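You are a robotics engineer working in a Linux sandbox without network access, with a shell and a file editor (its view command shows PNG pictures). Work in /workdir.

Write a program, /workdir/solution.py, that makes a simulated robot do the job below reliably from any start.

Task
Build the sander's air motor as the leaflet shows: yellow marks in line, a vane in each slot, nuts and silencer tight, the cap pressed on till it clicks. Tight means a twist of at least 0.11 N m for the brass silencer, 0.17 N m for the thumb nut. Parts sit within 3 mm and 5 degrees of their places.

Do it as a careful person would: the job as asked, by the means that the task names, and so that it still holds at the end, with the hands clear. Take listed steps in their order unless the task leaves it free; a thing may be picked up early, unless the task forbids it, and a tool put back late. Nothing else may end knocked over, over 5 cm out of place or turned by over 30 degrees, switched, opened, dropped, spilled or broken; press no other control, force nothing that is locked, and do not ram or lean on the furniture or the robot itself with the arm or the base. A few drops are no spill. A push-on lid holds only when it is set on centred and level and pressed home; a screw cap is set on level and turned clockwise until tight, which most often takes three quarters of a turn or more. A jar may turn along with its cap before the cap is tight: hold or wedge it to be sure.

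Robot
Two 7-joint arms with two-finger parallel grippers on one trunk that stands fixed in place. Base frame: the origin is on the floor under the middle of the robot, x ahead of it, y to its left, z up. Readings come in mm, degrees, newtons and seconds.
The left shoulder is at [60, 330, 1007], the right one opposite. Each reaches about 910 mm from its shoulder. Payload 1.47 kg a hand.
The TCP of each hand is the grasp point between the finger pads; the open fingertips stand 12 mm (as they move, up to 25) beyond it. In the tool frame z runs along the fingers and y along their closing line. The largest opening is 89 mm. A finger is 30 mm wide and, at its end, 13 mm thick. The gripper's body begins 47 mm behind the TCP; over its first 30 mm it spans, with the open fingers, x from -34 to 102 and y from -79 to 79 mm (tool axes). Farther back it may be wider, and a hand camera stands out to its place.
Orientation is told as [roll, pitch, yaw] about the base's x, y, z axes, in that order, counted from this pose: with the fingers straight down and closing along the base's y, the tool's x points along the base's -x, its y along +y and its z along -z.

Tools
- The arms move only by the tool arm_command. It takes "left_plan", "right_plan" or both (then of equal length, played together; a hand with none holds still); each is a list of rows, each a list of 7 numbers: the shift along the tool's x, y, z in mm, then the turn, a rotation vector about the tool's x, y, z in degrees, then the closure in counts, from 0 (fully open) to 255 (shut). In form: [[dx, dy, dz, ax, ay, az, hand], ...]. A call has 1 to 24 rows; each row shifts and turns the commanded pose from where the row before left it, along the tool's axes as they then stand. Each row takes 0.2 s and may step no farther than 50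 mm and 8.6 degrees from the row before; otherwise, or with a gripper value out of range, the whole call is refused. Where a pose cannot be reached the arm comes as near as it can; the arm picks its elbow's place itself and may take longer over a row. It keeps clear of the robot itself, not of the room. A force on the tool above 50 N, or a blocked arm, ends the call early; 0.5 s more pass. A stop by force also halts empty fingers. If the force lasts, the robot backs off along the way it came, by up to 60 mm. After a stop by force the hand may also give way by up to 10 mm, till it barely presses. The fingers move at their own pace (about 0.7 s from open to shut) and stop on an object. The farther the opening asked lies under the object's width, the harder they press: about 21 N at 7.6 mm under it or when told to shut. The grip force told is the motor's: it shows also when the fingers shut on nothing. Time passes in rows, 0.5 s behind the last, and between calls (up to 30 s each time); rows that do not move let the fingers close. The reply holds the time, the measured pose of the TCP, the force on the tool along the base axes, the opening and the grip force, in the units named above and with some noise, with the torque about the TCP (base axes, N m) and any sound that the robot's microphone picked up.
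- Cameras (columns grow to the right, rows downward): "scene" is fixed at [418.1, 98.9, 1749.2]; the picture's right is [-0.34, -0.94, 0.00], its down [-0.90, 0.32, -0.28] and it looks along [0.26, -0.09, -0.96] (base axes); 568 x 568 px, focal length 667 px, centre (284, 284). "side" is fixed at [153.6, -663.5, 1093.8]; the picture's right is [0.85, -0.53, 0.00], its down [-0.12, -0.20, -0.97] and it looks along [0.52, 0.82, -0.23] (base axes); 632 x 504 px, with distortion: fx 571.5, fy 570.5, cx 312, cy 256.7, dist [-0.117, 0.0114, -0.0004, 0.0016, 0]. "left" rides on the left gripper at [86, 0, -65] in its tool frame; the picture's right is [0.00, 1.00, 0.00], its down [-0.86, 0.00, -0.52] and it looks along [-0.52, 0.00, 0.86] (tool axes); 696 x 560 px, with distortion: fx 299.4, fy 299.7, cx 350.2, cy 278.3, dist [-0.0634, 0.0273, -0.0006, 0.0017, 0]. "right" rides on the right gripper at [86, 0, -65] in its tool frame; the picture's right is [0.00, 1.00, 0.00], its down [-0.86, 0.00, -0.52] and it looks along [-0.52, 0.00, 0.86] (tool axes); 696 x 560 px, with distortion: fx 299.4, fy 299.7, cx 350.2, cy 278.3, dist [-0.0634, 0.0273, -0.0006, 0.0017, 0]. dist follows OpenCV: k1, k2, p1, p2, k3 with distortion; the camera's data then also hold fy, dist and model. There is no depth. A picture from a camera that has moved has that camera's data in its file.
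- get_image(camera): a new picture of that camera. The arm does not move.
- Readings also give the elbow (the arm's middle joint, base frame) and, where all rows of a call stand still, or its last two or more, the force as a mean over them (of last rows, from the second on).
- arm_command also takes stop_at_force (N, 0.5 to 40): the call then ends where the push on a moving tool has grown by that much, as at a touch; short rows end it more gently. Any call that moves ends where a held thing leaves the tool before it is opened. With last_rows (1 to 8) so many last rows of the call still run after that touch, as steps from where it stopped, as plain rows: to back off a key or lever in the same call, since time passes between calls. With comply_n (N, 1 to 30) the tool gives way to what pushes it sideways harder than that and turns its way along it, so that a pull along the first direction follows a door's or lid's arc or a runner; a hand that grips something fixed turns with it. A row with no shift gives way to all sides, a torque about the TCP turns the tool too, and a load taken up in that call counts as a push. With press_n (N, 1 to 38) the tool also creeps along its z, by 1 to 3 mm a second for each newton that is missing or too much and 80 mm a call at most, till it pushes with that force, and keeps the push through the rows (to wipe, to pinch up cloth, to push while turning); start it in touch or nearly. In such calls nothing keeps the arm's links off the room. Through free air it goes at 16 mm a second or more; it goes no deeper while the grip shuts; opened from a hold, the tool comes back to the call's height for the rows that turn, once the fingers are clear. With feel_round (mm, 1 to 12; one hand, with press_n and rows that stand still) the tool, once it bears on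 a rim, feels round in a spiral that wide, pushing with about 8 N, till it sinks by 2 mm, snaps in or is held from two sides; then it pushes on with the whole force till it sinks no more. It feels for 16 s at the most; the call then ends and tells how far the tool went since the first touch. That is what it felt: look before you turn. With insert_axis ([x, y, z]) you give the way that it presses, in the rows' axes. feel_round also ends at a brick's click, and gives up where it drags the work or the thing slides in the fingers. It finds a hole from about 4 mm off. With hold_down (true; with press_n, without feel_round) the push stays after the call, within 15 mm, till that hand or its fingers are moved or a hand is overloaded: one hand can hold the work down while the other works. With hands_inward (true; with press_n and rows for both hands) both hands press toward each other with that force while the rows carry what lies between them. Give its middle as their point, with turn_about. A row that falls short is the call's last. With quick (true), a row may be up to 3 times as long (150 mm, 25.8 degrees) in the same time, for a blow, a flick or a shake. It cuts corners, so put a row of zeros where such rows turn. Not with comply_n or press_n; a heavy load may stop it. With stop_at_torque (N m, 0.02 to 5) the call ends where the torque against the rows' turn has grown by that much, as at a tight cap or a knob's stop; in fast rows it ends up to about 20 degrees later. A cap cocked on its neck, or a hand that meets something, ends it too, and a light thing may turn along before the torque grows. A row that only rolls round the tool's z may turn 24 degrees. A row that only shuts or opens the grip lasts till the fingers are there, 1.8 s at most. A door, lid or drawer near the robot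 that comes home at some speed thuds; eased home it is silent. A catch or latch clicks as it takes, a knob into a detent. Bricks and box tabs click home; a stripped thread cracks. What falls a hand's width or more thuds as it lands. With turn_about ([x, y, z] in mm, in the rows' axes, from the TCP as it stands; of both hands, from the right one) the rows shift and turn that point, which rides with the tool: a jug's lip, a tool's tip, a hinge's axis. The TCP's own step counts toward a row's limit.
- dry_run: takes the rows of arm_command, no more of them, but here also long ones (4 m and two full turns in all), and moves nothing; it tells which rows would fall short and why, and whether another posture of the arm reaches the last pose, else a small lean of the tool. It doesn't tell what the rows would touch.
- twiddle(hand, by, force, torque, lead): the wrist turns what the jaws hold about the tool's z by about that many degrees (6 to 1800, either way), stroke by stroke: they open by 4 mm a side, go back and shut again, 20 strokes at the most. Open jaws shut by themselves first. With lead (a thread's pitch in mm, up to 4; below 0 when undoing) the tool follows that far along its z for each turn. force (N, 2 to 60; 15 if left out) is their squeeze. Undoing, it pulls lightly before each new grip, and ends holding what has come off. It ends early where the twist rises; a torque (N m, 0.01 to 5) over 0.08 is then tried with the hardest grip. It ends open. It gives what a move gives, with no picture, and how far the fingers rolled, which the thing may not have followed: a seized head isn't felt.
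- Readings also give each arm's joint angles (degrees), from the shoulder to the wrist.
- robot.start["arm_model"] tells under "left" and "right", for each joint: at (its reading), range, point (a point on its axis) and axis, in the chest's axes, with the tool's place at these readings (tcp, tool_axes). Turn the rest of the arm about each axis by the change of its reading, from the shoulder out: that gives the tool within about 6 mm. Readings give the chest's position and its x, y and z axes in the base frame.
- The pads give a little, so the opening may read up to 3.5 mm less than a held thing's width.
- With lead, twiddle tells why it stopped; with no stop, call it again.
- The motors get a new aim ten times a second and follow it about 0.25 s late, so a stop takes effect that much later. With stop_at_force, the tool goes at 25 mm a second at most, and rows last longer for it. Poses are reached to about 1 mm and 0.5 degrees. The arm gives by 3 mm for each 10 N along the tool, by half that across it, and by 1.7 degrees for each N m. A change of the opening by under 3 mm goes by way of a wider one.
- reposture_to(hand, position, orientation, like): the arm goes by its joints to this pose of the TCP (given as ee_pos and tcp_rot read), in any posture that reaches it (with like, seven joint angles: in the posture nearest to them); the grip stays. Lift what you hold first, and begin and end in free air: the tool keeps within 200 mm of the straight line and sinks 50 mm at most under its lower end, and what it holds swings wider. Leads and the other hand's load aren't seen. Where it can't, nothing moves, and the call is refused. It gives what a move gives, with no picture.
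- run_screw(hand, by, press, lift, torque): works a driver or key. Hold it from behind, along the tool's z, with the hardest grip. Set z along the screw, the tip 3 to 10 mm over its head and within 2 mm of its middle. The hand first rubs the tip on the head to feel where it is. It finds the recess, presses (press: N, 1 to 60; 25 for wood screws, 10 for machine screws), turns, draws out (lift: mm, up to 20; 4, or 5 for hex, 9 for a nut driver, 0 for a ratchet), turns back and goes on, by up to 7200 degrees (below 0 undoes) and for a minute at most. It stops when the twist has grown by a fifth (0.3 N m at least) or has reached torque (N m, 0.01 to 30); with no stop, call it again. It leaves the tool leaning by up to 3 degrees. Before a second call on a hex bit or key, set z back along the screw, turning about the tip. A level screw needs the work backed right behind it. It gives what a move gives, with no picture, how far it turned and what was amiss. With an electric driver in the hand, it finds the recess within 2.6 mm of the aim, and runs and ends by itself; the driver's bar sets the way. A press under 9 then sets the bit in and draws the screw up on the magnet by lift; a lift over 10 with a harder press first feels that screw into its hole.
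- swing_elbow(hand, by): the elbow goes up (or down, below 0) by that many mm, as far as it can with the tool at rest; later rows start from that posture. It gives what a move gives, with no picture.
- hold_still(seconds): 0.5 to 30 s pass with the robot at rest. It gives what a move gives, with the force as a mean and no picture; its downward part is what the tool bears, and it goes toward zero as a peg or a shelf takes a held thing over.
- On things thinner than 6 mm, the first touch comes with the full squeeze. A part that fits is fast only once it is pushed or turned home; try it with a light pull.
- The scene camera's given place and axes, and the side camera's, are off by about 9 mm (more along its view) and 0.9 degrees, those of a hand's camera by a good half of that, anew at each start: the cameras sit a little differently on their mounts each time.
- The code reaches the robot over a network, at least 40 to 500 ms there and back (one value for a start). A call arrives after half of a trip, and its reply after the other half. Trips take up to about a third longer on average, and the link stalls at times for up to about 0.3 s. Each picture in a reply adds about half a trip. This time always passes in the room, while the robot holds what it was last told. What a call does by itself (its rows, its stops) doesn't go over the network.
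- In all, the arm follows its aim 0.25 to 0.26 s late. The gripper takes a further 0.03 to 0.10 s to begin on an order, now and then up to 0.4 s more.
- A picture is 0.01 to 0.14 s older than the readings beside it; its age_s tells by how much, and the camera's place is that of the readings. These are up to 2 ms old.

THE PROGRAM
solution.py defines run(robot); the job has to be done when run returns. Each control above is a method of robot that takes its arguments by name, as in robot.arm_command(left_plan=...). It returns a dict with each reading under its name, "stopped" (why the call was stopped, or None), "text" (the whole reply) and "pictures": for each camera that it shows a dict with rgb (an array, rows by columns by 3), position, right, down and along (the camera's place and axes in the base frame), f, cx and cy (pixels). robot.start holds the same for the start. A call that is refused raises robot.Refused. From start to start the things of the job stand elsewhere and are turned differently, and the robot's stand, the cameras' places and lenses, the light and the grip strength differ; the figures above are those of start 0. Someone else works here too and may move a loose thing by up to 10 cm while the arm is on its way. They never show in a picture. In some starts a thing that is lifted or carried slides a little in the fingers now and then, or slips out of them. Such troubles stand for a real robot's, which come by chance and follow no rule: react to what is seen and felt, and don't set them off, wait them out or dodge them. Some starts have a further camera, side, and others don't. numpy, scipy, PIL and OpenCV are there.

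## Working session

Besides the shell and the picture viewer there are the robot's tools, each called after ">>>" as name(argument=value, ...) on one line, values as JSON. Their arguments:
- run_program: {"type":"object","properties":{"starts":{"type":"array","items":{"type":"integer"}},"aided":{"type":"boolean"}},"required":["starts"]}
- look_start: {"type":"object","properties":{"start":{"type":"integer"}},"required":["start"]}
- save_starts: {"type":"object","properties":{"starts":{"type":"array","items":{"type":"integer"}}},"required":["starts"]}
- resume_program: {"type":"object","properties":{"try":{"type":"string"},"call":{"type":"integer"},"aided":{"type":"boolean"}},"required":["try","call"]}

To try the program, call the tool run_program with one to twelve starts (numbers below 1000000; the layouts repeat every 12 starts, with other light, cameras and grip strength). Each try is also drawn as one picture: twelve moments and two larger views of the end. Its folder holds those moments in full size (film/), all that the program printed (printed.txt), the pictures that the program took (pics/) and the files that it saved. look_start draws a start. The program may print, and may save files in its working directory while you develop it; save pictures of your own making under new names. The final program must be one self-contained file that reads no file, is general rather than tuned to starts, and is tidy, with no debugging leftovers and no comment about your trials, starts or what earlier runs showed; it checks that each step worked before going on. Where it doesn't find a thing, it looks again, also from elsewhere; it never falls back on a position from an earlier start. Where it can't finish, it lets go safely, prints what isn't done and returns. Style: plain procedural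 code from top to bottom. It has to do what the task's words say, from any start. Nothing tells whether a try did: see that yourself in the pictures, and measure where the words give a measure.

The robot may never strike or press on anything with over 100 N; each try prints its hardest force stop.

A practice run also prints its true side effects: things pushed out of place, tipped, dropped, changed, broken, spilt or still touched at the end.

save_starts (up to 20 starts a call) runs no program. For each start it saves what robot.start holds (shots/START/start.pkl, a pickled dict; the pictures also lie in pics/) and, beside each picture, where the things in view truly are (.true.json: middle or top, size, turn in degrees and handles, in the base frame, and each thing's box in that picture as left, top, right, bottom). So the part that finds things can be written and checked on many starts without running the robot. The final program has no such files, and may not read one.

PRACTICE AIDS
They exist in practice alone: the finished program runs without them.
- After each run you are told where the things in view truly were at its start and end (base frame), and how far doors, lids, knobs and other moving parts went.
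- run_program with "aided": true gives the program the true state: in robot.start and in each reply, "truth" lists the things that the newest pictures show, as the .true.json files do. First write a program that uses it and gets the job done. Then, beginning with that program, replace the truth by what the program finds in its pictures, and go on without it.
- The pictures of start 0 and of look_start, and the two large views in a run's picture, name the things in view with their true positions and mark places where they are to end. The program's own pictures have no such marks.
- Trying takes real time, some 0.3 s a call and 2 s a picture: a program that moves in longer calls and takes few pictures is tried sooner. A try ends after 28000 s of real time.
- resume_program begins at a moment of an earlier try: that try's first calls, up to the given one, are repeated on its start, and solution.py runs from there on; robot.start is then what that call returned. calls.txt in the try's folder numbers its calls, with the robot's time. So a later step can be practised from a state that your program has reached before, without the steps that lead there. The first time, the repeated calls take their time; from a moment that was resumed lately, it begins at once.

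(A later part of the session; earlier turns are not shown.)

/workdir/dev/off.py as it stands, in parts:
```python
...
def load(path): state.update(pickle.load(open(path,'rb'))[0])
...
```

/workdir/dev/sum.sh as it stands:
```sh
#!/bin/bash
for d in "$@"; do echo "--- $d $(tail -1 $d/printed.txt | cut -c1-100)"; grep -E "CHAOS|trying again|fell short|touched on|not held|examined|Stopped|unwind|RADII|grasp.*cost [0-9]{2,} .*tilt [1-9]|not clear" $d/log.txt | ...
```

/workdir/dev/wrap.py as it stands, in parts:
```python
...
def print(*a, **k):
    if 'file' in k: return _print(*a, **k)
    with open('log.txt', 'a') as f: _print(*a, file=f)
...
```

>>> run_program(starts=[100,101,102,103,104,105,106,107,108,109,110,111])

```text
start 100: the program ran to its end; ended at 1012 s after 384 calls; force stops 0; side effects: none; picture: runs/030_start100/film.png
truly, at the start (base frame, mm): ball bearing middle [613.0, 201.0, 745.0], turned -82.0 degrees; ball bearing middle [693.0, 171.0, 745.0], turned -106.0 degrees; slotted rotor middle [859.0, 167.0, 784.0], turned -105.0 degrees; motor cylinder middle [677.0, 313.0, 756.0], turned -92.0 degrees; rotor vane middle [521.0, -145.0, 764.0], turned 3.0 degrees; rotor vane middle [523.0, -183.0, 764.0], turned 3.0 degrees; rotor vane middle [525.0, -221.0, 764.0], turned 3.0 degrees; rotor vane middle [527.0, -259.0, 764.0], turned 3.0 degrees; rotor vane middle [529.0, -297.0, 764.0], turned 3.0 degrees; end plate middle [609.0, -205.0, 748.0], turned -98.0 degrees; thumb nut middle [716.0, -176.0, 749.0], turned -61.0 degrees; thumb nut middle [769.0, -138.0, 749.0], turned -88.0 degrees; dust cap middle [710.0, -299.0, 747.0], turned -107.0 degrees; brass silencer middle [843.0, 109.0, 786.0], turned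 -105.0 degrees; vane block middle [525.0, -221.0, 750.0], turned -87.0 degrees
truly, at the end (base frame, mm): ball bearing middle [680.0, 60.0, 773.0], turned -90.0 degrees; ball bearing middle [680.0, 60.0, 820.0], turned -117.0 degrees; slotted rotor middle [680.0, 60.0, 790.0], turned 23.0 degrees; motor cylinder middle [680.0, 60.0, 794.0], turned -90.0 degrees; rotor vane middle [678.0, 75.0, 794.0], turned 95.0 degrees; rotor vane middle [666.0, 63.0, 794.0], turned -11.0 degrees; rotor vane middle [694.0, 66.0, 794.0], turned -156.0 degrees; rotor vane middle [672.0, 47.0, 794.0], turned 60.0 degrees; rotor vane middle [690.0, 49.0, 794.0], turned 132.0 degrees; end plate middle [680.0, 59.0, 818.0], turned -90.0 degrees; thumb nut middle [680.0, 15.0, 829.0], turned -72.0 degrees; thumb nut middle [680.0, 105.0, 829.0], turned -70.0 degrees; dust cap middle [680.0, 59.0, 829.0], turned -68.0 degrees; brass silencer middle [680.0, -34.0, 792.0], turned 110.0 degrees; vane block middle [526.0, -219.0, 750.0], turned -87.0 degrees
ALL DONE

start 101: the program ran to its end; ended at 841 s after 358 calls; force stops 0; side effects: none; picture: runs/030_start101/film.png
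truly, at the start (base frame, mm): ball bearing middle [529.0, 196.0, 745.0], turned -103.0 degrees; ball bearing middle [627.0, 330.0, 745.0], turned -53.0 degrees; slotted rotor middle [845.0, 211.0, 784.0], turned -129.0 degrees; motor cylinder middle [680.0, 226.0, 756.0], turned -107.0 degrees; rotor vane middle [535.0, -179.0, 764.0], turned 19.0 degrees; rotor vane middle [548.0, -215.0, 764.0], turned 19.0 degrees; rotor vane middle [560.0, -251.0, 764.0], turned 19.0 degrees; rotor vane middle [572.0, -287.0, 764.0], turned 19.0 degrees; rotor vane middle [584.0, -323.0, 764.0], turned 19.0 degrees; end plate middle [581.0, -64.0, 748.0], turned -57.0 degrees; thumb nut middle [814.0, -70.0, 749.0], turned -85.0 degrees; thumb nut middle [804.0, -198.0, 749.0], turned -56.0 degrees; dust cap middle [740.0, -322.0, 747.0], turned -86.0 degrees; brass silencer middle [808.0, 164.0, 786.0], turned -129.0 degrees; vane block middle [560.0, -251.0, 750.0], turned -71.0 degrees
truly, at the end (base frame, mm): ball bearing middle [680.0, 59.0, 773.0], turned -113.0 degrees; ball bearing middle [680.0, 59.0, 820.0], turned -87.0 degrees; slotted rotor middle [680.0, 59.0, 790.0], turned 27.0 degrees; motor cylinder middle [680.0, 60.0, 794.0], turned -90.0 degrees; rotor vane middle [677.0, 74.0, 794.0], turned -80.0 degrees; rotor vane middle [694.0, 66.0, 794.0], turned -153.0 degrees; rotor vane middle [666.0, 61.0, 794.0], turned -9.0 degrees; rotor vane middle [673.0, 45.0, 794.0], turned 63.0 degrees; rotor vane middle [692.0, 48.0, 794.0], turned 136.0 degrees; end plate middle [680.0, 60.0, 818.0], turned -90.0 degrees; thumb nut middle [680.0, 105.0, 829.0], turned -89.0 degrees; thumb nut middle [680.0, 15.0, 829.0], turned -68.0 degrees; dust cap middle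 [680.0, 60.0, 829.0], turned -56.0 degrees; brass silencer middle [680.0, -34.0, 792.0], turned 13.0 degrees; vane block middle [559.0, -249.0, 750.0], turned -71.0 degrees
ALL DONE

start 102: the program ran to its end; ended at 806 s after 339 calls; force stops 0; side effects: none; picture: runs/030_start102/film.png
truly, at the start (base frame, mm): ball bearing middle [529.0, 166.0, 745.0], turned -87.0 degrees; ball bearing middle [535.0, 289.0, 745.0], turned -53.0 degrees; slotted rotor middle [797.0, 161.0, 784.0], turned -73.0 degrees; motor cylinder middle [696.0, 217.0, 756.0], turned -106.0 degrees; rotor vane middle [574.0, -12.0, 764.0], turned -14.0 degrees; rotor vane middle [565.0, -49.0, 764.0], turned -14.0 degrees; rotor vane middle [556.0, -86.0, 764.0], turned -14.0 degrees; rotor vane middle [547.0, -123.0, 764.0], turned -14.0 degrees; rotor vane middle [537.0, -160.0, 764.0], turned -14.0 degrees; end plate middle [665.0, -147.0, 748.0], turned -94.0 degrees; thumb nut middle [791.0, -136.0, 749.0], turned -63.0 degrees; thumb nut middle [885.0, -112.0, 749.0], turned -92.0 degrees; dust cap middle [719.0, -280.0, 747.0], turned -73.0 degrees; brass silencer middle [814.0, 104.0, 786.0], turned -73.0 degrees; vane block middle [556.0, -86.0, 750.0], turned -104.0 degrees
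truly, at the end (base frame, mm): ball bearing middle [680.0, 60.0, 820.0], turned -85.0 degrees; ball bearing middle [680.0, 60.0, 773.0], turned -68.0 degrees; slotted rotor middle [680.0, 60.0, 790.0], turned 96.0 degrees; motor cylinder middle [680.0, 60.0, 794.0], turned -90.0 degrees; rotor vane middle [678.0, 75.0, 794.0], turned -84.0 degrees; rotor vane middle [666.0, 63.0, 794.0], turned -12.0 degrees; rotor vane middle [672.0, 46.0, 794.0], turned 61.0 degrees; rotor vane middle [690.0, 49.0, 794.0], turned 133.0 degrees; rotor vane middle [693.0, 66.0, 794.0], turned -156.0 degrees; end plate middle [680.0, 60.0, 818.0], turned -90.0 degrees; thumb nut middle [680.0, 15.0, 829.0], turned -80.0 degrees; thumb nut middle [680.0, 105.0, 829.0], turned -72.0 degrees; dust cap middle [680.0, 60.0, 827.0], turned -58.0 degrees; brass silencer middle [680.0, -34.0, 792.0], turned 165.0 degrees
ALL DONE

start 103: the program ran to its end; ended at 788 s after 343 calls; force stops 0; side effects: none; picture: runs/030_start103/film.png
truly, at the start (base frame, mm): ball bearing middle [708.0, 193.0, 745.0], turned -81.0 degrees; ball bearing middle [599.0, 299.0, 745.0], turned -96.0 degrees; slotted rotor middle [847.0, 149.0, 784.0], turned -97.0 degrees; motor cylinder middle [758.0, 304.0, 756.0], turned -118.0 degrees; rotor vane middle [602.0, -84.0, 764.0], turned 1.0 degrees; rotor vane middle [603.0, -122.0, 764.0], turned 1.0 degrees; rotor vane middle [604.0, -160.0, 764.0], turned 1.0 degrees; rotor vane middle [605.0, -198.0, 764.0], turned 1.0 degrees; rotor vane middle [605.0, -236.0, 764.0], turned 1.0 degrees; end plate middle [713.0, -130.0, 748.0], turned -74.0 degrees; thumb nut middle [846.0, -133.0, 749.0], turned -80.0 degrees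; thumb nut middle [895.0, -128.0, 749.0], turned -85.0 degrees; dust cap middle [718.0, -245.0, 747.0], turned -97.0 degrees; brass silencer middle [840.0, 89.0, 786.0], turned -97.0 degrees; vane block middle [604.0, -160.0, 750.0], turned -89.0 degrees
truly, at the end (base frame, mm): ball bearing middle [680.0, 59.0, 820.0], turned -90.0 degrees; ball bearing middle [680.0, 60.0, 773.0], turned -112.0 degrees; slotted rotor middle [680.0, 59.0, 790.0], turned 26.0 degrees; motor cylinder middle [680.0, 60.0, 794.0], turned -90.0 degrees; rotor vane middle [678.0, 75.0, 794.0], turned -81.0 degrees; rotor vane middle [666.0, 62.0, 794.0], turned -10.0 degrees; rotor vane middle [673.0, 46.0, 794.0], turned 62.0 degrees; rotor vane middle [691.0, 48.0, 794.0], turned 137.0 degrees; rotor vane middle [693.0, 66.0, 794.0], turned -152.0 degrees; end plate middle [680.0, 60.0, 818.0], turned -90.0 degrees; thumb nut middle [680.0, 15.0, 829.0], turned -91.0 degrees; thumb nut middle [680.0, 105.0, 829.0], turned -71.0 degrees; dust cap middle [680.0, 60.0, 827.0], turned -83.0 degrees; brass silencer middle [680.0, -34.0, 792.0], turned 125.0 degrees; vane block middle [604.0, -160.0, 750.0], turned -89.0 degrees
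ALL DONE

start 104: the program ran to its end; ended at 885 s after 337 calls; force stops 0; side effects: none; picture: runs/030_start104/film.png
truly, at the start (base frame, mm): ball bearing middle [565.0, 102.0, 745.0], turned -97.0 degrees; ball bearing middle [556.0, 228.0, 745.0], turned -70.0 degrees; slotted rotor middle [853.0, 235.0, 784.0], turned -89.0 degrees; motor cylinder middle [706.0, 202.0, 756.0], turned -67.0 degrees; rotor vane middle [594.0, -127.0, 764.0], turned 1.0 degrees; rotor vane middle [595.0, -165.0, 764.0], turned 1.0 degrees; rotor vane middle [596.0, -203.0, 764.0], turned 1.0 degrees; rotor vane middle [597.0, -241.0, 764.0], turned 1.0 degrees; rotor vane middle [597.0, -279.0, 764.0], turned 1.0 degrees; end plate middle [822.0, -40.0, 748.0], turned -120.0 degrees; thumb nut middle [708.0, -89.0, 749.0], turned -75.0 degrees; thumb nut middle [702.0, -215.0, 749.0], turned -71.0 degrees; dust cap middle [688.0, -322.0, 747.0], turned -103.0 degrees; brass silencer middle [854.0, 175.0, 786.0], turned -89.0 degrees; vane block middle [596.0, -203.0, 750.0], turned -89.0 degrees
truly, at the end (base frame, mm): ball bearing middle [680.0, 60.0, 773.0], turned -90.0 degrees; ball bearing middle [680.0, 60.0, 820.0], turned -87.0 degrees; slotted rotor middle [680.0, 60.0, 790.0], turned 33.0 degrees; motor cylinder middle [680.0, 60.0, 794.0], turned -90.0 degrees; rotor vane middle [676.0, 74.0, 794.0], turned -75.0 degrees; rotor vane middle [665.0, 60.0, 794.0], turned -2.0 degrees; rotor vane middle [674.0, 46.0, 794.0], turned 70.0 degrees; rotor vane middle [691.0, 51.0, 794.0], turned 143.0 degrees; rotor vane middle [692.0, 68.0, 794.0], turned -147.0 degrees; end plate middle [680.0, 60.0, 818.0], turned -90.0 degrees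; thumb nut middle [680.0, 105.0, 829.0], turned -132.0 degrees; thumb nut middle [680.0, 15.0, 829.0], turned -79.0 degrees; dust cap middle [680.0, 60.0, 827.0], turned -73.0 degrees; brass silencer middle [680.0, -34.0, 792.0], turned 107.0 degrees; vane block middle [596.0, -202.0, 750.0], turned -89.0 degrees
ALL DONE

start 105: the program ran to its end; ended at 1033 s after 426 calls; force stops 0; side effects: none; picture: runs/030_start105/film.png
truly, at the start (base frame, mm): ball bearing middle [573.0, 177.0, 745.0], turned -91.0 degrees; ball bearing middle [619.0, 304.0, 745.0], turned -119.0 degrees; slotted rotor middle [871.0, 172.0, 784.0], turned -114.0 degrees; motor cylinder middle [739.0, 236.0, 756.0], turned -83.0 degrees; rotor vane middle [563.0, -117.0, 764.0], turned -4.0 degrees; rotor vane middle [560.0, -155.0, 764.0], turned -4.0 degrees; rotor vane middle [557.0, -193.0, 764.0], turned -4.0 degrees; rotor vane middle [554.0, -231.0, 764.0], turned -4.0 degrees; rotor vane middle [551.0, -269.0, 764.0], turned -4.0 degrees; end plate middle [722.0, -195.0, 748.0], turned -93.0 degrees; thumb nut middle [766.0, -5.0, 749.0], turned -94.0 degrees; thumb nut middle [770.0, -100.0, 749.0], turned -65.0 degrees; dust cap middle [745.0, -318.0, 747.0], turned -59.0 degrees; brass silencer middle [846.0, 117.0, 786.0], turned -114.0 degrees; vane block middle [557.0, -193.0, 750.0], turned -94.0 degrees
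truly, at the end (base frame, mm): ball bearing middle [680.0, 60.0, 820.0], turned -94.0 degrees; ball bearing middle [680.0, 60.0, 773.0], turned -136.0 degrees; slotted rotor middle [679.0, 59.0, 790.0], turned 32.0 degrees; motor cylinder middle [680.0, 60.0, 794.0], turned -90.0 degrees; rotor vane middle [674.0, 45.0, 794.0], turned 69.0 degrees; rotor vane middle [676.0, 74.0, 794.0], turned -75.0 degrees; rotor vane middle [665.0, 60.0, 794.0], turned -4.0 degrees; rotor vane middle [692.0, 50.0, 794.0], turned 142.0 degrees; rotor vane middle [692.0, 68.0, 794.0], turned -147.0 degrees; end plate middle [680.0, 60.0, 818.0], turned -90.0 degrees; thumb nut middle [680.0, 105.0, 829.0], turned -112.0 degrees; thumb nut middle [680.0, 15.0, 829.0], turned -150.0 degrees; dust cap middle [680.0, 60.0, 827.0], turned -29.0 degrees; brass silencer middle [680.0, -34.0, 792.0], turned 79.0 degrees; vane block middle [557.0, -192.0, 750.0], turned -94.0 degrees
ALL DONE

start 106: the program ran to its end; ended at 758 s after 342 calls; force stops 0; side effects: none; picture: runs/030_start106/film.png
truly, at the start (base frame, mm): ball bearing middle [609.0, 208.0, 745.0], turned -99.0 degrees; ball bearing middle [578.0, 327.0, 745.0], turned -100.0 degrees; slotted rotor middle [779.0, 264.0, 784.0], turned -95.0 degrees; motor cylinder middle [651.0, 315.0, 756.0], turned -83.0 degrees; rotor vane middle [576.0, -114.0, 764.0], turned -14.0 degrees; rotor vane middle [566.0, -151.0, 764.0], turned -14.0 degrees; rotor vane middle [557.0, -188.0, 764.0], turned -14.0 degrees; rotor vane middle [547.0, -225.0, 764.0], turned -14.0 degrees; rotor vane middle [538.0, -262.0, 764.0], turned -14.0 degrees; end plate middle [679.0, -150.0, 748.0], turned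 -99.0 degrees; thumb nut middle [816.0, -76.0, 749.0], turned -121.0 degrees; thumb nut middle [761.0, -184.0, 749.0], turned -88.0 degrees; dust cap middle [725.0, -329.0, 747.0], turned -83.0 degrees; brass silencer middle [773.0, 204.0, 786.0], turned -95.0 degrees; vane block middle [557.0, -188.0, 750.0], turned -104.0 degrees
truly, at the end (base frame, mm): ball bearing middle [680.0, 59.0, 773.0], turned -113.0 degrees; ball bearing middle [680.0, 59.0, 820.0], turned -132.0 degrees; slotted rotor middle [680.0, 59.0, 790.0], turned 97.0 degrees; motor cylinder middle [680.0, 60.0, 794.0], turned -90.0 degrees; rotor vane middle [695.0, 66.0, 794.0], turned -154.0 degrees; rotor vane middle [678.0, 74.0, 794.0], turned -81.0 degrees; rotor vane middle [666.0, 61.0, 794.0], turned -11.0 degrees; rotor vane middle [673.0, 46.0, 794.0], turned 61.0 degrees; rotor vane middle [691.0, 47.0, 794.0], turned 133.0 degrees; end plate middle [680.0, 59.0, 818.0], turned -90.0 degrees; thumb nut middle [680.0, 105.0, 829.0], turned -122.0 degrees; thumb nut middle [680.0, 15.0, 829.0], turned -96.0 degrees; dust cap middle [680.0, 59.0, 827.0], turned -54.0 degrees; brass silencer middle [680.0, -34.0, 792.0], turned 63.0 degrees; vane block middle [557.0, -189.0, 750.0], turned -104.0 degrees
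ALL DONE

start 107: the program ran to its end; ended at 919 s after 389 calls; force stops 0; side effects: none; picture: runs/030_start107/film.png
truly, at the start (base frame, mm): ball bearing middle [585.0, 155.0, 745.0], turned -72.0 degrees; ball bearing middle [609.0, 322.0, 745.0], turned -74.0 degrees; slotted rotor middle [828.0, 207.0, 784.0], turned -124.0 degrees; motor cylinder middle [670.0, 205.0, 756.0], turned -68.0 degrees; rotor vane middle [582.0, -132.0, 764.0], turned 8.0 degrees; rotor vane middle [587.0, -169.0, 764.0], turned 8.0 degrees; rotor vane middle [593.0, -207.0, 764.0], turned 8.0 degrees; rotor vane middle [598.0, -245.0, 764.0], turned 8.0 degrees; rotor vane middle [604.0, -282.0, 764.0], turned 8.0 degrees; end plate middle [687.0, -155.0, 748.0], turned -95.0 degrees; thumb nut middle [791.0, -114.0, 749.0], turned -122.0 degrees; thumb nut middle [779.0, -239.0, 749.0], turned -54.0 degrees; dust cap middle [708.0, -289.0, 747.0], turned -113.0 degrees; brass silencer middle [794.0, 157.0, 786.0], turned -124.0 degrees; vane block middle [593.0, -207.0, 750.0], turned -82.0 degrees
truly, at the end (base frame, mm): ball bearing middle [680.0, 59.0, 773.0], turned -69.0 degrees; ball bearing middle [680.0, 59.0, 820.0], turned -107.0 degrees; slotted rotor middle [680.0, 59.0, 790.0], turned 26.0 degrees; motor cylinder middle [680.0, 60.0, 794.0], turned -90.0 degrees; rotor vane middle [693.0, 66.0, 794.0], turned -155.0 degrees; rotor vane middle [677.0, 74.0, 794.0], turned -81.0 degrees; rotor vane middle [666.0, 62.0, 794.0], turned -10.0 degrees; rotor vane middle [673.0, 46.0, 794.0], turned 63.0 degrees; rotor vane middle [690.0, 48.0, 794.0], turned 134.0 degrees; end plate middle [680.0, 59.0, 818.0], turned -90.0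 degrees; thumb nut middle [680.0, 15.0, 829.0], turned -132.0 degrees; thumb nut middle [680.0, 105.0, 829.0], turned -61.0 degrees; dust cap middle [680.0, 60.0, 829.0], turned -99.0 degrees; brass silencer middle [680.0, -34.0, 792.0], turned 33.0 degrees; vane block middle [593.0, -207.0, 750.0], turned -82.0 degrees
ALL DONE

start 108: the program ran to its end; ended at 823 s after 339 calls; force stops 0; side effects: none; picture: runs/030_start108/film.png
truly, at the start (base frame, mm): ball bearing middle [556.0, 184.0, 745.0], turned -111.0 degrees; ball bearing middle [570.0, 268.0, 745.0], turned -127.0 degrees; slotted rotor middle [847.0, 190.0, 784.0], turned -95.0 degrees; motor cylinder middle [685.0, 273.0, 756.0], turned -123.0 degrees; rotor vane middle [545.0, -54.0, 764.0], turned 12.0 degrees; rotor vane middle [553.0, -91.0, 764.0], turned 12.0 degrees; rotor vane middle [561.0, -129.0, 764.0], turned 12.0 degrees; rotor vane middle [569.0, -166.0, 764.0], turned 12.0 degrees; rotor vane middle [577.0, -203.0, 764.0], turned 12.0 degrees; end plate middle [674.0, -140.0, 748.0], turned -101.0 degrees; thumb nut middle [824.0, -54.0, 749.0], turned -102.0 degrees; thumb nut middle [780.0, -193.0, 749.0], turned -123.0 degrees; dust cap middle [724.0, -268.0, 747.0], turned -59.0 degrees; brass silencer middle [842.0, 130.0, 786.0], turned -95.0 degrees; vane block middle [561.0, -129.0, 750.0], turned -78.0 degrees
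truly, at the end (base frame, mm): ball bearing middle [680.0, 59.0, 820.0], turned -112.0 degrees; ball bearing middle [680.0, 59.0, 773.0], turned -135.0 degrees; slotted rotor middle [680.0, 59.0, 790.0], turned 28.0 degrees; motor cylinder middle [680.0, 60.0, 794.0], turned -90.0 degrees; rotor vane middle [665.0, 61.0, 794.0], turned -8.0 degrees; rotor vane middle [677.0, 74.0, 794.0], turned -79.0 degrees; rotor vane middle [673.0, 46.0, 794.0], turned 65.0 degrees; rotor vane middle [691.0, 49.0, 794.0], turned 139.0 degrees; rotor vane middle [693.0, 67.0, 794.0], turned -152.0 degrees; end plate middle [680.0, 60.0, 818.0], turned -90.0 degrees; thumb nut middle [680.0, 105.0, 829.0], turned -115.0 degrees; thumb nut middle [680.0, 15.0, 829.0], turned -133.0 degrees; dust cap middle [680.0, 60.0, 827.0], turned -44.0 degrees; brass silencer middle [680.0, -34.0, 792.0], turned 115.0 degrees
ALL DONE

start 109: the program ran to its end; ended at 796 s after 368 calls; force stops 0; side effects: none; picture: runs/030_start109/film.png
truly, at the start (base frame, mm): ball bearing middle [539.0, 158.0, 745.0], turned -111.0 degrees; ball bearing middle [537.0, 259.0, 745.0], turned -116.0 degrees; slotted rotor middle [798.0, 223.0, 784.0], turned -60.0 degrees; motor cylinder middle [677.0, 251.0, 756.0], turned -123.0 degrees; rotor vane middle [524.0, -108.0, 764.0], turned 2.0 degrees; rotor vane middle [526.0, -146.0, 764.0], turned 2.0 degrees; rotor vane middle [527.0, -184.0, 764.0], turned 2.0 degrees; rotor vane middle [529.0, -222.0, 764.0], turned 2.0 degrees; rotor vane middle [531.0, -260.0, 764.0], turned 2.0 degrees; end plate middle [643.0, -183.0, 748.0], turned -57.0 degrees; thumb nut middle [724.0, -88.0, 749.0], turned -92.0 degrees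; thumb nut middle [805.0, -168.0, 749.0], turned -62.0 degrees; dust cap middle [701.0, -293.0, 747.0], turned -73.0 degrees; brass silencer middle [828.0, 171.0, 786.0], turned -60.0 degrees; vane block middle [527.0, -184.0, 750.0], turned -88.0 degrees
truly, at the end (base frame, mm): ball bearing middle [679.0, 60.0, 820.0], turned -112.0 degrees; ball bearing middle [680.0, 60.0, 773.0], turned -137.0 degrees; slotted rotor middle [680.0, 59.0, 790.0], turned 91.0 degrees; motor cylinder middle [680.0, 60.0, 794.0], turned -90.0 degrees; rotor vane middle [679.0, 74.0, 794.0], turned -86.0 degrees; rotor vane middle [666.0, 63.0, 794.0], turned -15.0 degrees; rotor vane middle [671.0, 47.0, 794.0], turned 57.0 degrees; rotor vane middle [689.0, 47.0, 794.0], turned 129.0 degrees; rotor vane middle [694.0, 64.0, 794.0], turned -158.0 degrees; end plate middle [680.0, 60.0, 818.0], turned -90.0 degrees; thumb nut middle [680.0, 105.0, 829.0], turned -148.0 degrees; thumb nut middle [680.0, 15.0, 829.0], turned -70.0 degrees; dust cap middle [680.0, 60.0, 829.0], turned -41.0 degrees; brass silencer middle [680.0, -34.0, 792.0], turned 142.0 degrees; vane block middle [527.0, -185.0, 750.0], turned -87.0 degrees
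ALL DONE

start 110: the program ran to its end; ended at 771 s after 331 calls; force stops 0; side effects: none; picture: runs/030_start110/film.png
truly, at the start (base frame, mm): ball bearing middle [536.0, 222.0, 745.0], turned -104.0 degrees; ball bearing middle [625.0, 284.0, 745.0], turned -77.0 degrees; slotted rotor middle [782.0, 190.0, 784.0], turned -84.0 degrees; motor cylinder middle [738.0, 313.0, 756.0], turned -123.0 degrees; rotor vane middle [594.0, -159.0, 764.0], turned 1.0 degrees; rotor vane middle [595.0, -197.0, 764.0], turned 1.0 degrees; rotor vane middle [596.0, -235.0, 764.0], turned 1.0 degrees; rotor vane middle [597.0, -273.0, 764.0], turned 1.0 degrees; rotor vane middle [597.0, -311.0, 764.0], turned 1.0 degrees; end plate middle [700.0, -142.0, 748.0], turned -84.0 degrees; thumb nut middle [803.0, -11.0, 749.0], turned -67.0 degrees; thumb nut middle [746.0, -236.0, 749.0], turned -69.0 degrees; dust cap middle [702.0, -315.0, 747.0], turned -82.0 degrees; brass silencer middle [788.0, 130.0, 786.0], turned -84.0 degrees; vane block middle [596.0, -235.0, 750.0], turned -89.0 degrees
truly, at the end (base frame, mm): ball bearing middle [680.0, 59.0, 820.0], turned -115.0 degrees; ball bearing middle [680.0, 59.0, 773.0], turned -90.0 degrees; slotted rotor middle [680.0, 59.0, 790.0], turned 30.0 degrees; motor cylinder middle [680.0, 59.0, 794.0], turned -90.0 degrees; rotor vane middle [677.0, 74.0, 794.0], turned -75.0 degrees; rotor vane middle [665.0, 60.0, 794.0], turned -6.0 degrees; rotor vane middle [674.0, 45.0, 794.0], turned 66.0 degrees; rotor vane middle [692.0, 48.0, 794.0], turned 138.0 degrees; rotor vane middle [694.0, 67.0, 794.0], turned -148.0 degrees; end plate middle [680.0, 59.0, 818.0], turned -90.0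 degrees; thumb nut middle [680.0, 105.0, 829.0], turned -80.0 degrees; thumb nut middle [680.0, 15.0, 829.0], turned -80.0 degrees; dust cap middle [680.0, 59.0, 827.0], turned -52.0 degrees; brass silencer middle [680.0, -34.0, 792.0], turned 52.0 degrees; vane block middle [596.0, -235.0, 750.0], turned -89.0 degrees
ALL DONE

start 111: the program ran to its end; ended at 748 s after 333 calls; force stops 0; side effects: none; picture: runs/030_start111/film.png
truly, at the start (base frame, mm): ball bearing middle [612.0, 144.0, 745.0], turned -84.0 degrees; ball bearing middle [578.0, 236.0, 745.0], turned -97.0 degrees; slotted rotor middle [776.0, 294.0, 784.0], turned -58.0 degrees; motor cylinder middle [676.0, 310.0, 756.0], turned -83.0 degrees; rotor vane middle [553.0, -65.0, 764.0], turned 10.0 degrees; rotor vane middle [560.0, -102.0, 764.0], turned 10.0 degrees; rotor vane middle [566.0, -140.0, 764.0], turned 10.0 degrees; rotor vane middle [572.0, -177.0, 764.0], turned 10.0 degrees; rotor vane middle [578.0, -215.0, 764.0], turned 10.0 degrees; end plate middle [708.0, -167.0, 748.0], turned -75.0 degrees; thumb nut middle [786.0, -31.0, 749.0], turned -109.0 degrees; thumb nut middle [788.0, -205.0, 749.0], turned -82.0 degrees; dust cap middle [610.0, -297.0, 747.0], turned -94.0 degrees; brass silencer middle [807.0, 243.0, 786.0], turned -58.0 degrees; vane block middle [566.0, -140.0, 750.0], turned -80.0 degrees
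truly, at the end (base frame, mm): ball bearing middle [680.0, 59.0, 820.0], turned -111.0 degrees; ball bearing middle [680.0, 59.0, 773.0], turned -113.0 degrees; slotted rotor middle [680.0, 59.0, 790.0], turned 92.0 degrees; motor cylinder middle [680.0, 60.0, 794.0], turned -90.0 degrees; rotor vane middle [679.0, 74.0, 794.0], turned -86.0 degrees; rotor vane middle [666.0, 63.0, 794.0], turned -13.0 degrees; rotor vane middle [694.0, 65.0, 794.0], turned -160.0 degrees; rotor vane middle [671.0, 47.0, 794.0], turned 58.0 degrees; rotor vane middle [690.0, 47.0, 794.0], turned 129.0 degrees; end plate middle [680.0, 60.0, 818.0], turned -90.0 degrees; thumb nut middle [680.0, 105.0, 829.0], turned -124.0 degrees; thumb nut middle [680.0, 15.0, 829.0], turned -92.0 degrees; dust cap middle [680.0, 59.0, 829.0], turned -64.0 degrees; brass silencer middle [680.0, -34.0, 792.0], turned 96.0 degrees; vane block middle [566.0, -140.0, 750.0], turned -80.0 degrees
ALL DONE
```

```bash
cd /workdir; rm -rf src_v5; cp -r src src_v5; dev/sum.sh runs/030_* | grep -v "RADII" | cut -c1-110; for d in runs/030_*; do grep RADII $d/log.txt | tail -1 | sed -E 's/[0-9]+://g; s/ RADII//' ; done | tr '\n' '|'
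```

```text
--- runs/030_start100 ALL DONE
vane 2: the vane slipped in the fingers
vane 2: the vane could not be gripped
 examined vane 1 tilt 90 middle [601.84 -25.29 741.59
 grasp vane 1 left w 11.8 cost 53 lean 55 droop 0.30 roll 276 -> lean 35 droop 0.29 roll 279 tilt 180 at [500.
 unwind
 examined vane 1 tilt 0 middle [500.35 -11.23 755.5 
cap: the cap could not be gripped
--- runs/030_start101 ALL DONE
cylinder: the cylinder slipped in the fingers
 examined cylinder tilt 0 middle [734.88 278.12 756. 
 unwind
--- runs/030_start102 ALL DONE
--- runs/030_start103 ALL DONE
cylinder: the cylinder could not be gripped
 fell short 0 None [-3.03 4.55 -0.58
--- runs/030_start104 ALL DONE
 fell short 0 None [ 3.23 4.6 -6. 
--- runs/030_start105 ALL DONE
end plate: the plate slipped in the fingers
 examined plate tilt 0 middle [ 714.02 -192.31 745.9 
end plate: the plate slipped in the fingers
 examined plate tilt 0 middle [ 712.4 -190.93 745.9 
nut 1: the nut slipped in the fingers
 examined nut 1 tilt 180 middle [ 786.24 -220.95 746.51
 grasp nut 1 right w 24.4 cost 384 lean 10 droop 0.82 roll 318 -> lean 10 droop 0.50 roll 311 tilt 180 at [ 62
 examined nut 1 tilt 180 middle [ 619.63 -354.88 746.54
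 grasp nut 1 right w 24.4 cost 281 lean 10 droop 0.43 roll 349 -> lean 65 droop 0.54 roll 291 tilt 105 at [ 64
 examined nut 1 tilt 0 middle [ 648.27 -269.72 750.9 
--- runs/030_start106 ALL DONE
--- runs/030_start107 ALL DONE
nut 1: the nut slipped in the fingers
 examined nut 2 tilt 0 middle [ 777.08 -238.24 750.9 
nut 1: the nut slipped in the fingers
 examined nut 2 tilt 90 middle [ 791.75 -253.92 752.1 
 grasp nut 2 right w 24.4 cost 147 lean 15 droop 0.77 roll 230 -> lean 51 droop 0.58 roll 289 tilt 54 at [ 606
 examined nut 2 tilt 54 middle [ 607.88 -384.9 752.47
--- runs/030_start108 ALL DONE
--- runs/030_start109 ALL DONE
vane 1: the vane slipped in the fingers
 fell short 0 None [ 0.27 -2.27 5. 
--- runs/030_start110 ALL DONE
--- runs/030_start111 ALL DONE
  13.8 14.6 15.0 15.5 15.4|  21.0 14.6 16.1 16.2 14.9|  13.6 14.6 15.9 15.2|  13.6 14.9 15.1 15.9 14.7|  22.0 14.4 15.0 15.0 15.0|  22.5 14.9 14.9 15.2 14.8|  21.0 14.7 17.0 15.9 14.5|  13.9 14.8 15.1 15.6 14.4|  21.3 15.2 15.2 15.6 14.7|  13.8 15.0 15.7 14.5|  22.9 15.5 15.6 16.2 15.2|  14.0 14.9 15.6 16.7 14.9|
```

```bash
cd /workdir; ls shots/0 shots/0/pics | head -30 | tr '\n' ' '; python3 - <<'EOF'
import json,glob
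f=glob.glob('/workdir/shots/0/**/*scene*.true.json',recursive=True)[0]; t=json.load(open(f))
t=t if isinstance(t,list) else t.get('things',t)
print(set(k for x in t for k in x)); print([x for x in t if 'vane' in x['name']][0]); print([x['name'] for x in t])
EOF
```

```text
shots/0: pics start.pkl  shots/0/pics: 000_left.json 000_left.png 000_left.true.json 000_right.json 000_right.png 000_right.true.json 000_scene.json 000_scene.png 000_scene.true.json 000_side.json 000_side.png 000_side.true.json {'centre', 'tilt', 'size', 'box', 'name', 'yaw', 'foot_top_z'}
{'name': 'rotor vane', 'centre': [545.0, -54.0, 764.0], 'size': [12.0, 4.0, 31.0], 'yaw': 12.0, 'tilt': 0, 'foot_top_z': [748.0, 779.0], 'box': [341, 354, 348, 364]}
['ball bearing', 'ball bearing', 'slotted rotor', 'motor cylinder', 'rotor vane', 'rotor vane', 'rotor vane', 'rotor vane', 'rotor vane', 'end plate', 'thumb nut', 'thumb nut', 'dust cap', 'brass silencer', 'vane block']
```

View /workdir/runs/030_start100/film.png

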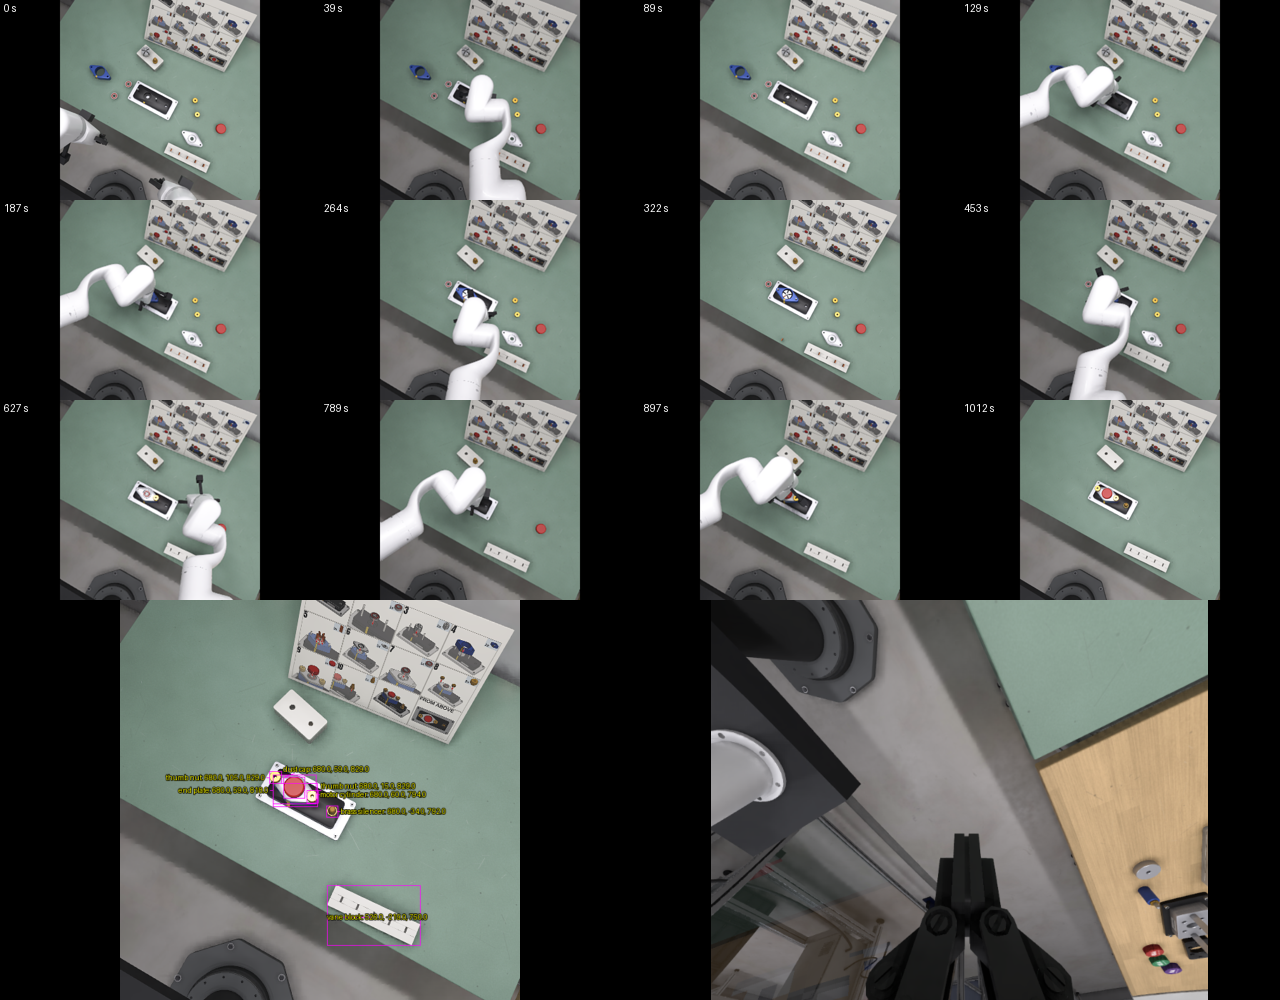

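```bash
cd /workdir; for s in 100 101 107 109 102 103; do echo "-- $s"; sed -n '/== cap/,/== silencer/p' runs/030_start$s/log.txt | grep -E "lower|touch|pressed" | tail -4 | cut -c1-110; grep "heard:snap" runs/030_start$s/trace.txt | sed -E 's/ T \[[^]]*\]//; s/J \[[^]]*\]//; s/stopped in row.*heard/heard/' | cut -c1-150; done
```

```text
-- 100
  lower (0, 0) False F [-1.5 -0.6  3.9] [ 0.09 -0.41  1.3 ] [ 0.   0.1 -0.3]
  touch left 1.0991454726784013 [-0.6  0.1  0.3]
  pressed 0.8991454726783559 [-8.9  3.6 14.8] snap
340 892.5 arm_com l 10 {'stop_at_force': 4} [681.0, 60.1, 860.2] [0.0, -0.2, 75.2] F [-0.6, 0.1, 0.3] w 0.0 22.2  heard:snap
-- 101
  lower (0, 0) False F [-1.3 -0.9  4.2] [-0.24 -0.24  0.4 ] [-0.2 -0.1  0. ]
  touch left 1.1028157923233266 [ 0.2  0.3 -0.4]
  pressed 0.9028157923233948 [-8.3  3.2 16.3] snap
313 721.0 arm_com l 10 {'stop_at_force': 4} [680.5, 58.8, 860.3] [0.0, -0.2, 75.2] F [0.2, 0.3, -0.4] w 0.0 22.1  heard:snap
-- 107
  lower (0, 0) True F [-0.1  0.   1.2] [ 0.72 -0.15  0.  ] [-0.1  0.1 -0.1]
  touch left 1.0995042255274257 [0.6 0.6 1.2]
  pressed 0.8995042255273802 [-7.4  3.3 14.6] snap
341 801.5 arm_com r 1  [681.3, 61.7, 848.9] [0.0, 10.0, -120.2] F [-0.3, -0.7, 0.5] w 53.2 0.1   heard:snap
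-- 109
  lower (-0.8, 0) False F [-1.2  0.5  4.1] [-0.03  0.92  2.5 ] [ 0.2 -0.3  0.2]
  lower (0, 0) True F [0.  0.7 1.3] [-0.13  1.2   0.5 ] [0.  0.4 0.1]
  touch left 1.004907064803433 [0.4 0.5 0.6]
  pressed 0.8049070648033876 [-6.5  2.2 14.4] snap
322 689.2 arm_com l 10 {'stop_at_force': 4} [679.7, 59.8, 860.2] [0.0, -0.3, 74.8] F [0.4, 0.5, 0.6] w 0.0 18.2  heard:snap
-- 102
  lower (0, 0) False F [-1.1 -0.4  3.3] [0.34 0.08 0.55] [ 0.1 -0.  -0.2]
  touch left 0.8033569892164678 [-0.3  0.4  0.7]
  pressed -0.09664301078350945 [-8.8  4.  14.7] snap
296 693.6 arm_com l 10 {'press_n': 15} [680.9, 59.5, 859.0] [-0.2, 0.0, 74.9] F [-8.8, 4.0, 14.7] w 0.0 21.7   heard:snap
-- 103
  lower (0, 0) True F [0.4 0.2 0.5] [-0.07  0.25  0.25] [-0.  -0.2  0.1]
  touch left 1.0951900861404056 [-0.7  0.1  1.1]
  pressed -0.20480991385966263 [-5.8  3.7 14.6] snap
298 676.1 arm_com l 10 {'press_n': 15} [680.9, 61.6, 858.8] [-0.2, 0.1, 75.1] F [-5.8, 3.7, 14.6] w 0.0 21.9   heard:snap
```

```bash
cd /workdir && ls && wc -l src/*.py
```

```text
__pycache__
dev
pics
runs
shots
solution.py
src
src_v1
src_v2
src_v3
src_v4
src_v5
start0
view
   96 src/a_head.py
  163 src/b_spot.py
  291 src/c_fit.py
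  125 src/c_stray.py
  335 src/d_move.py
  375 src/e_grasp.py
  306 src/f_handle.py
  238 src/g_steps.py
 1929 total
```

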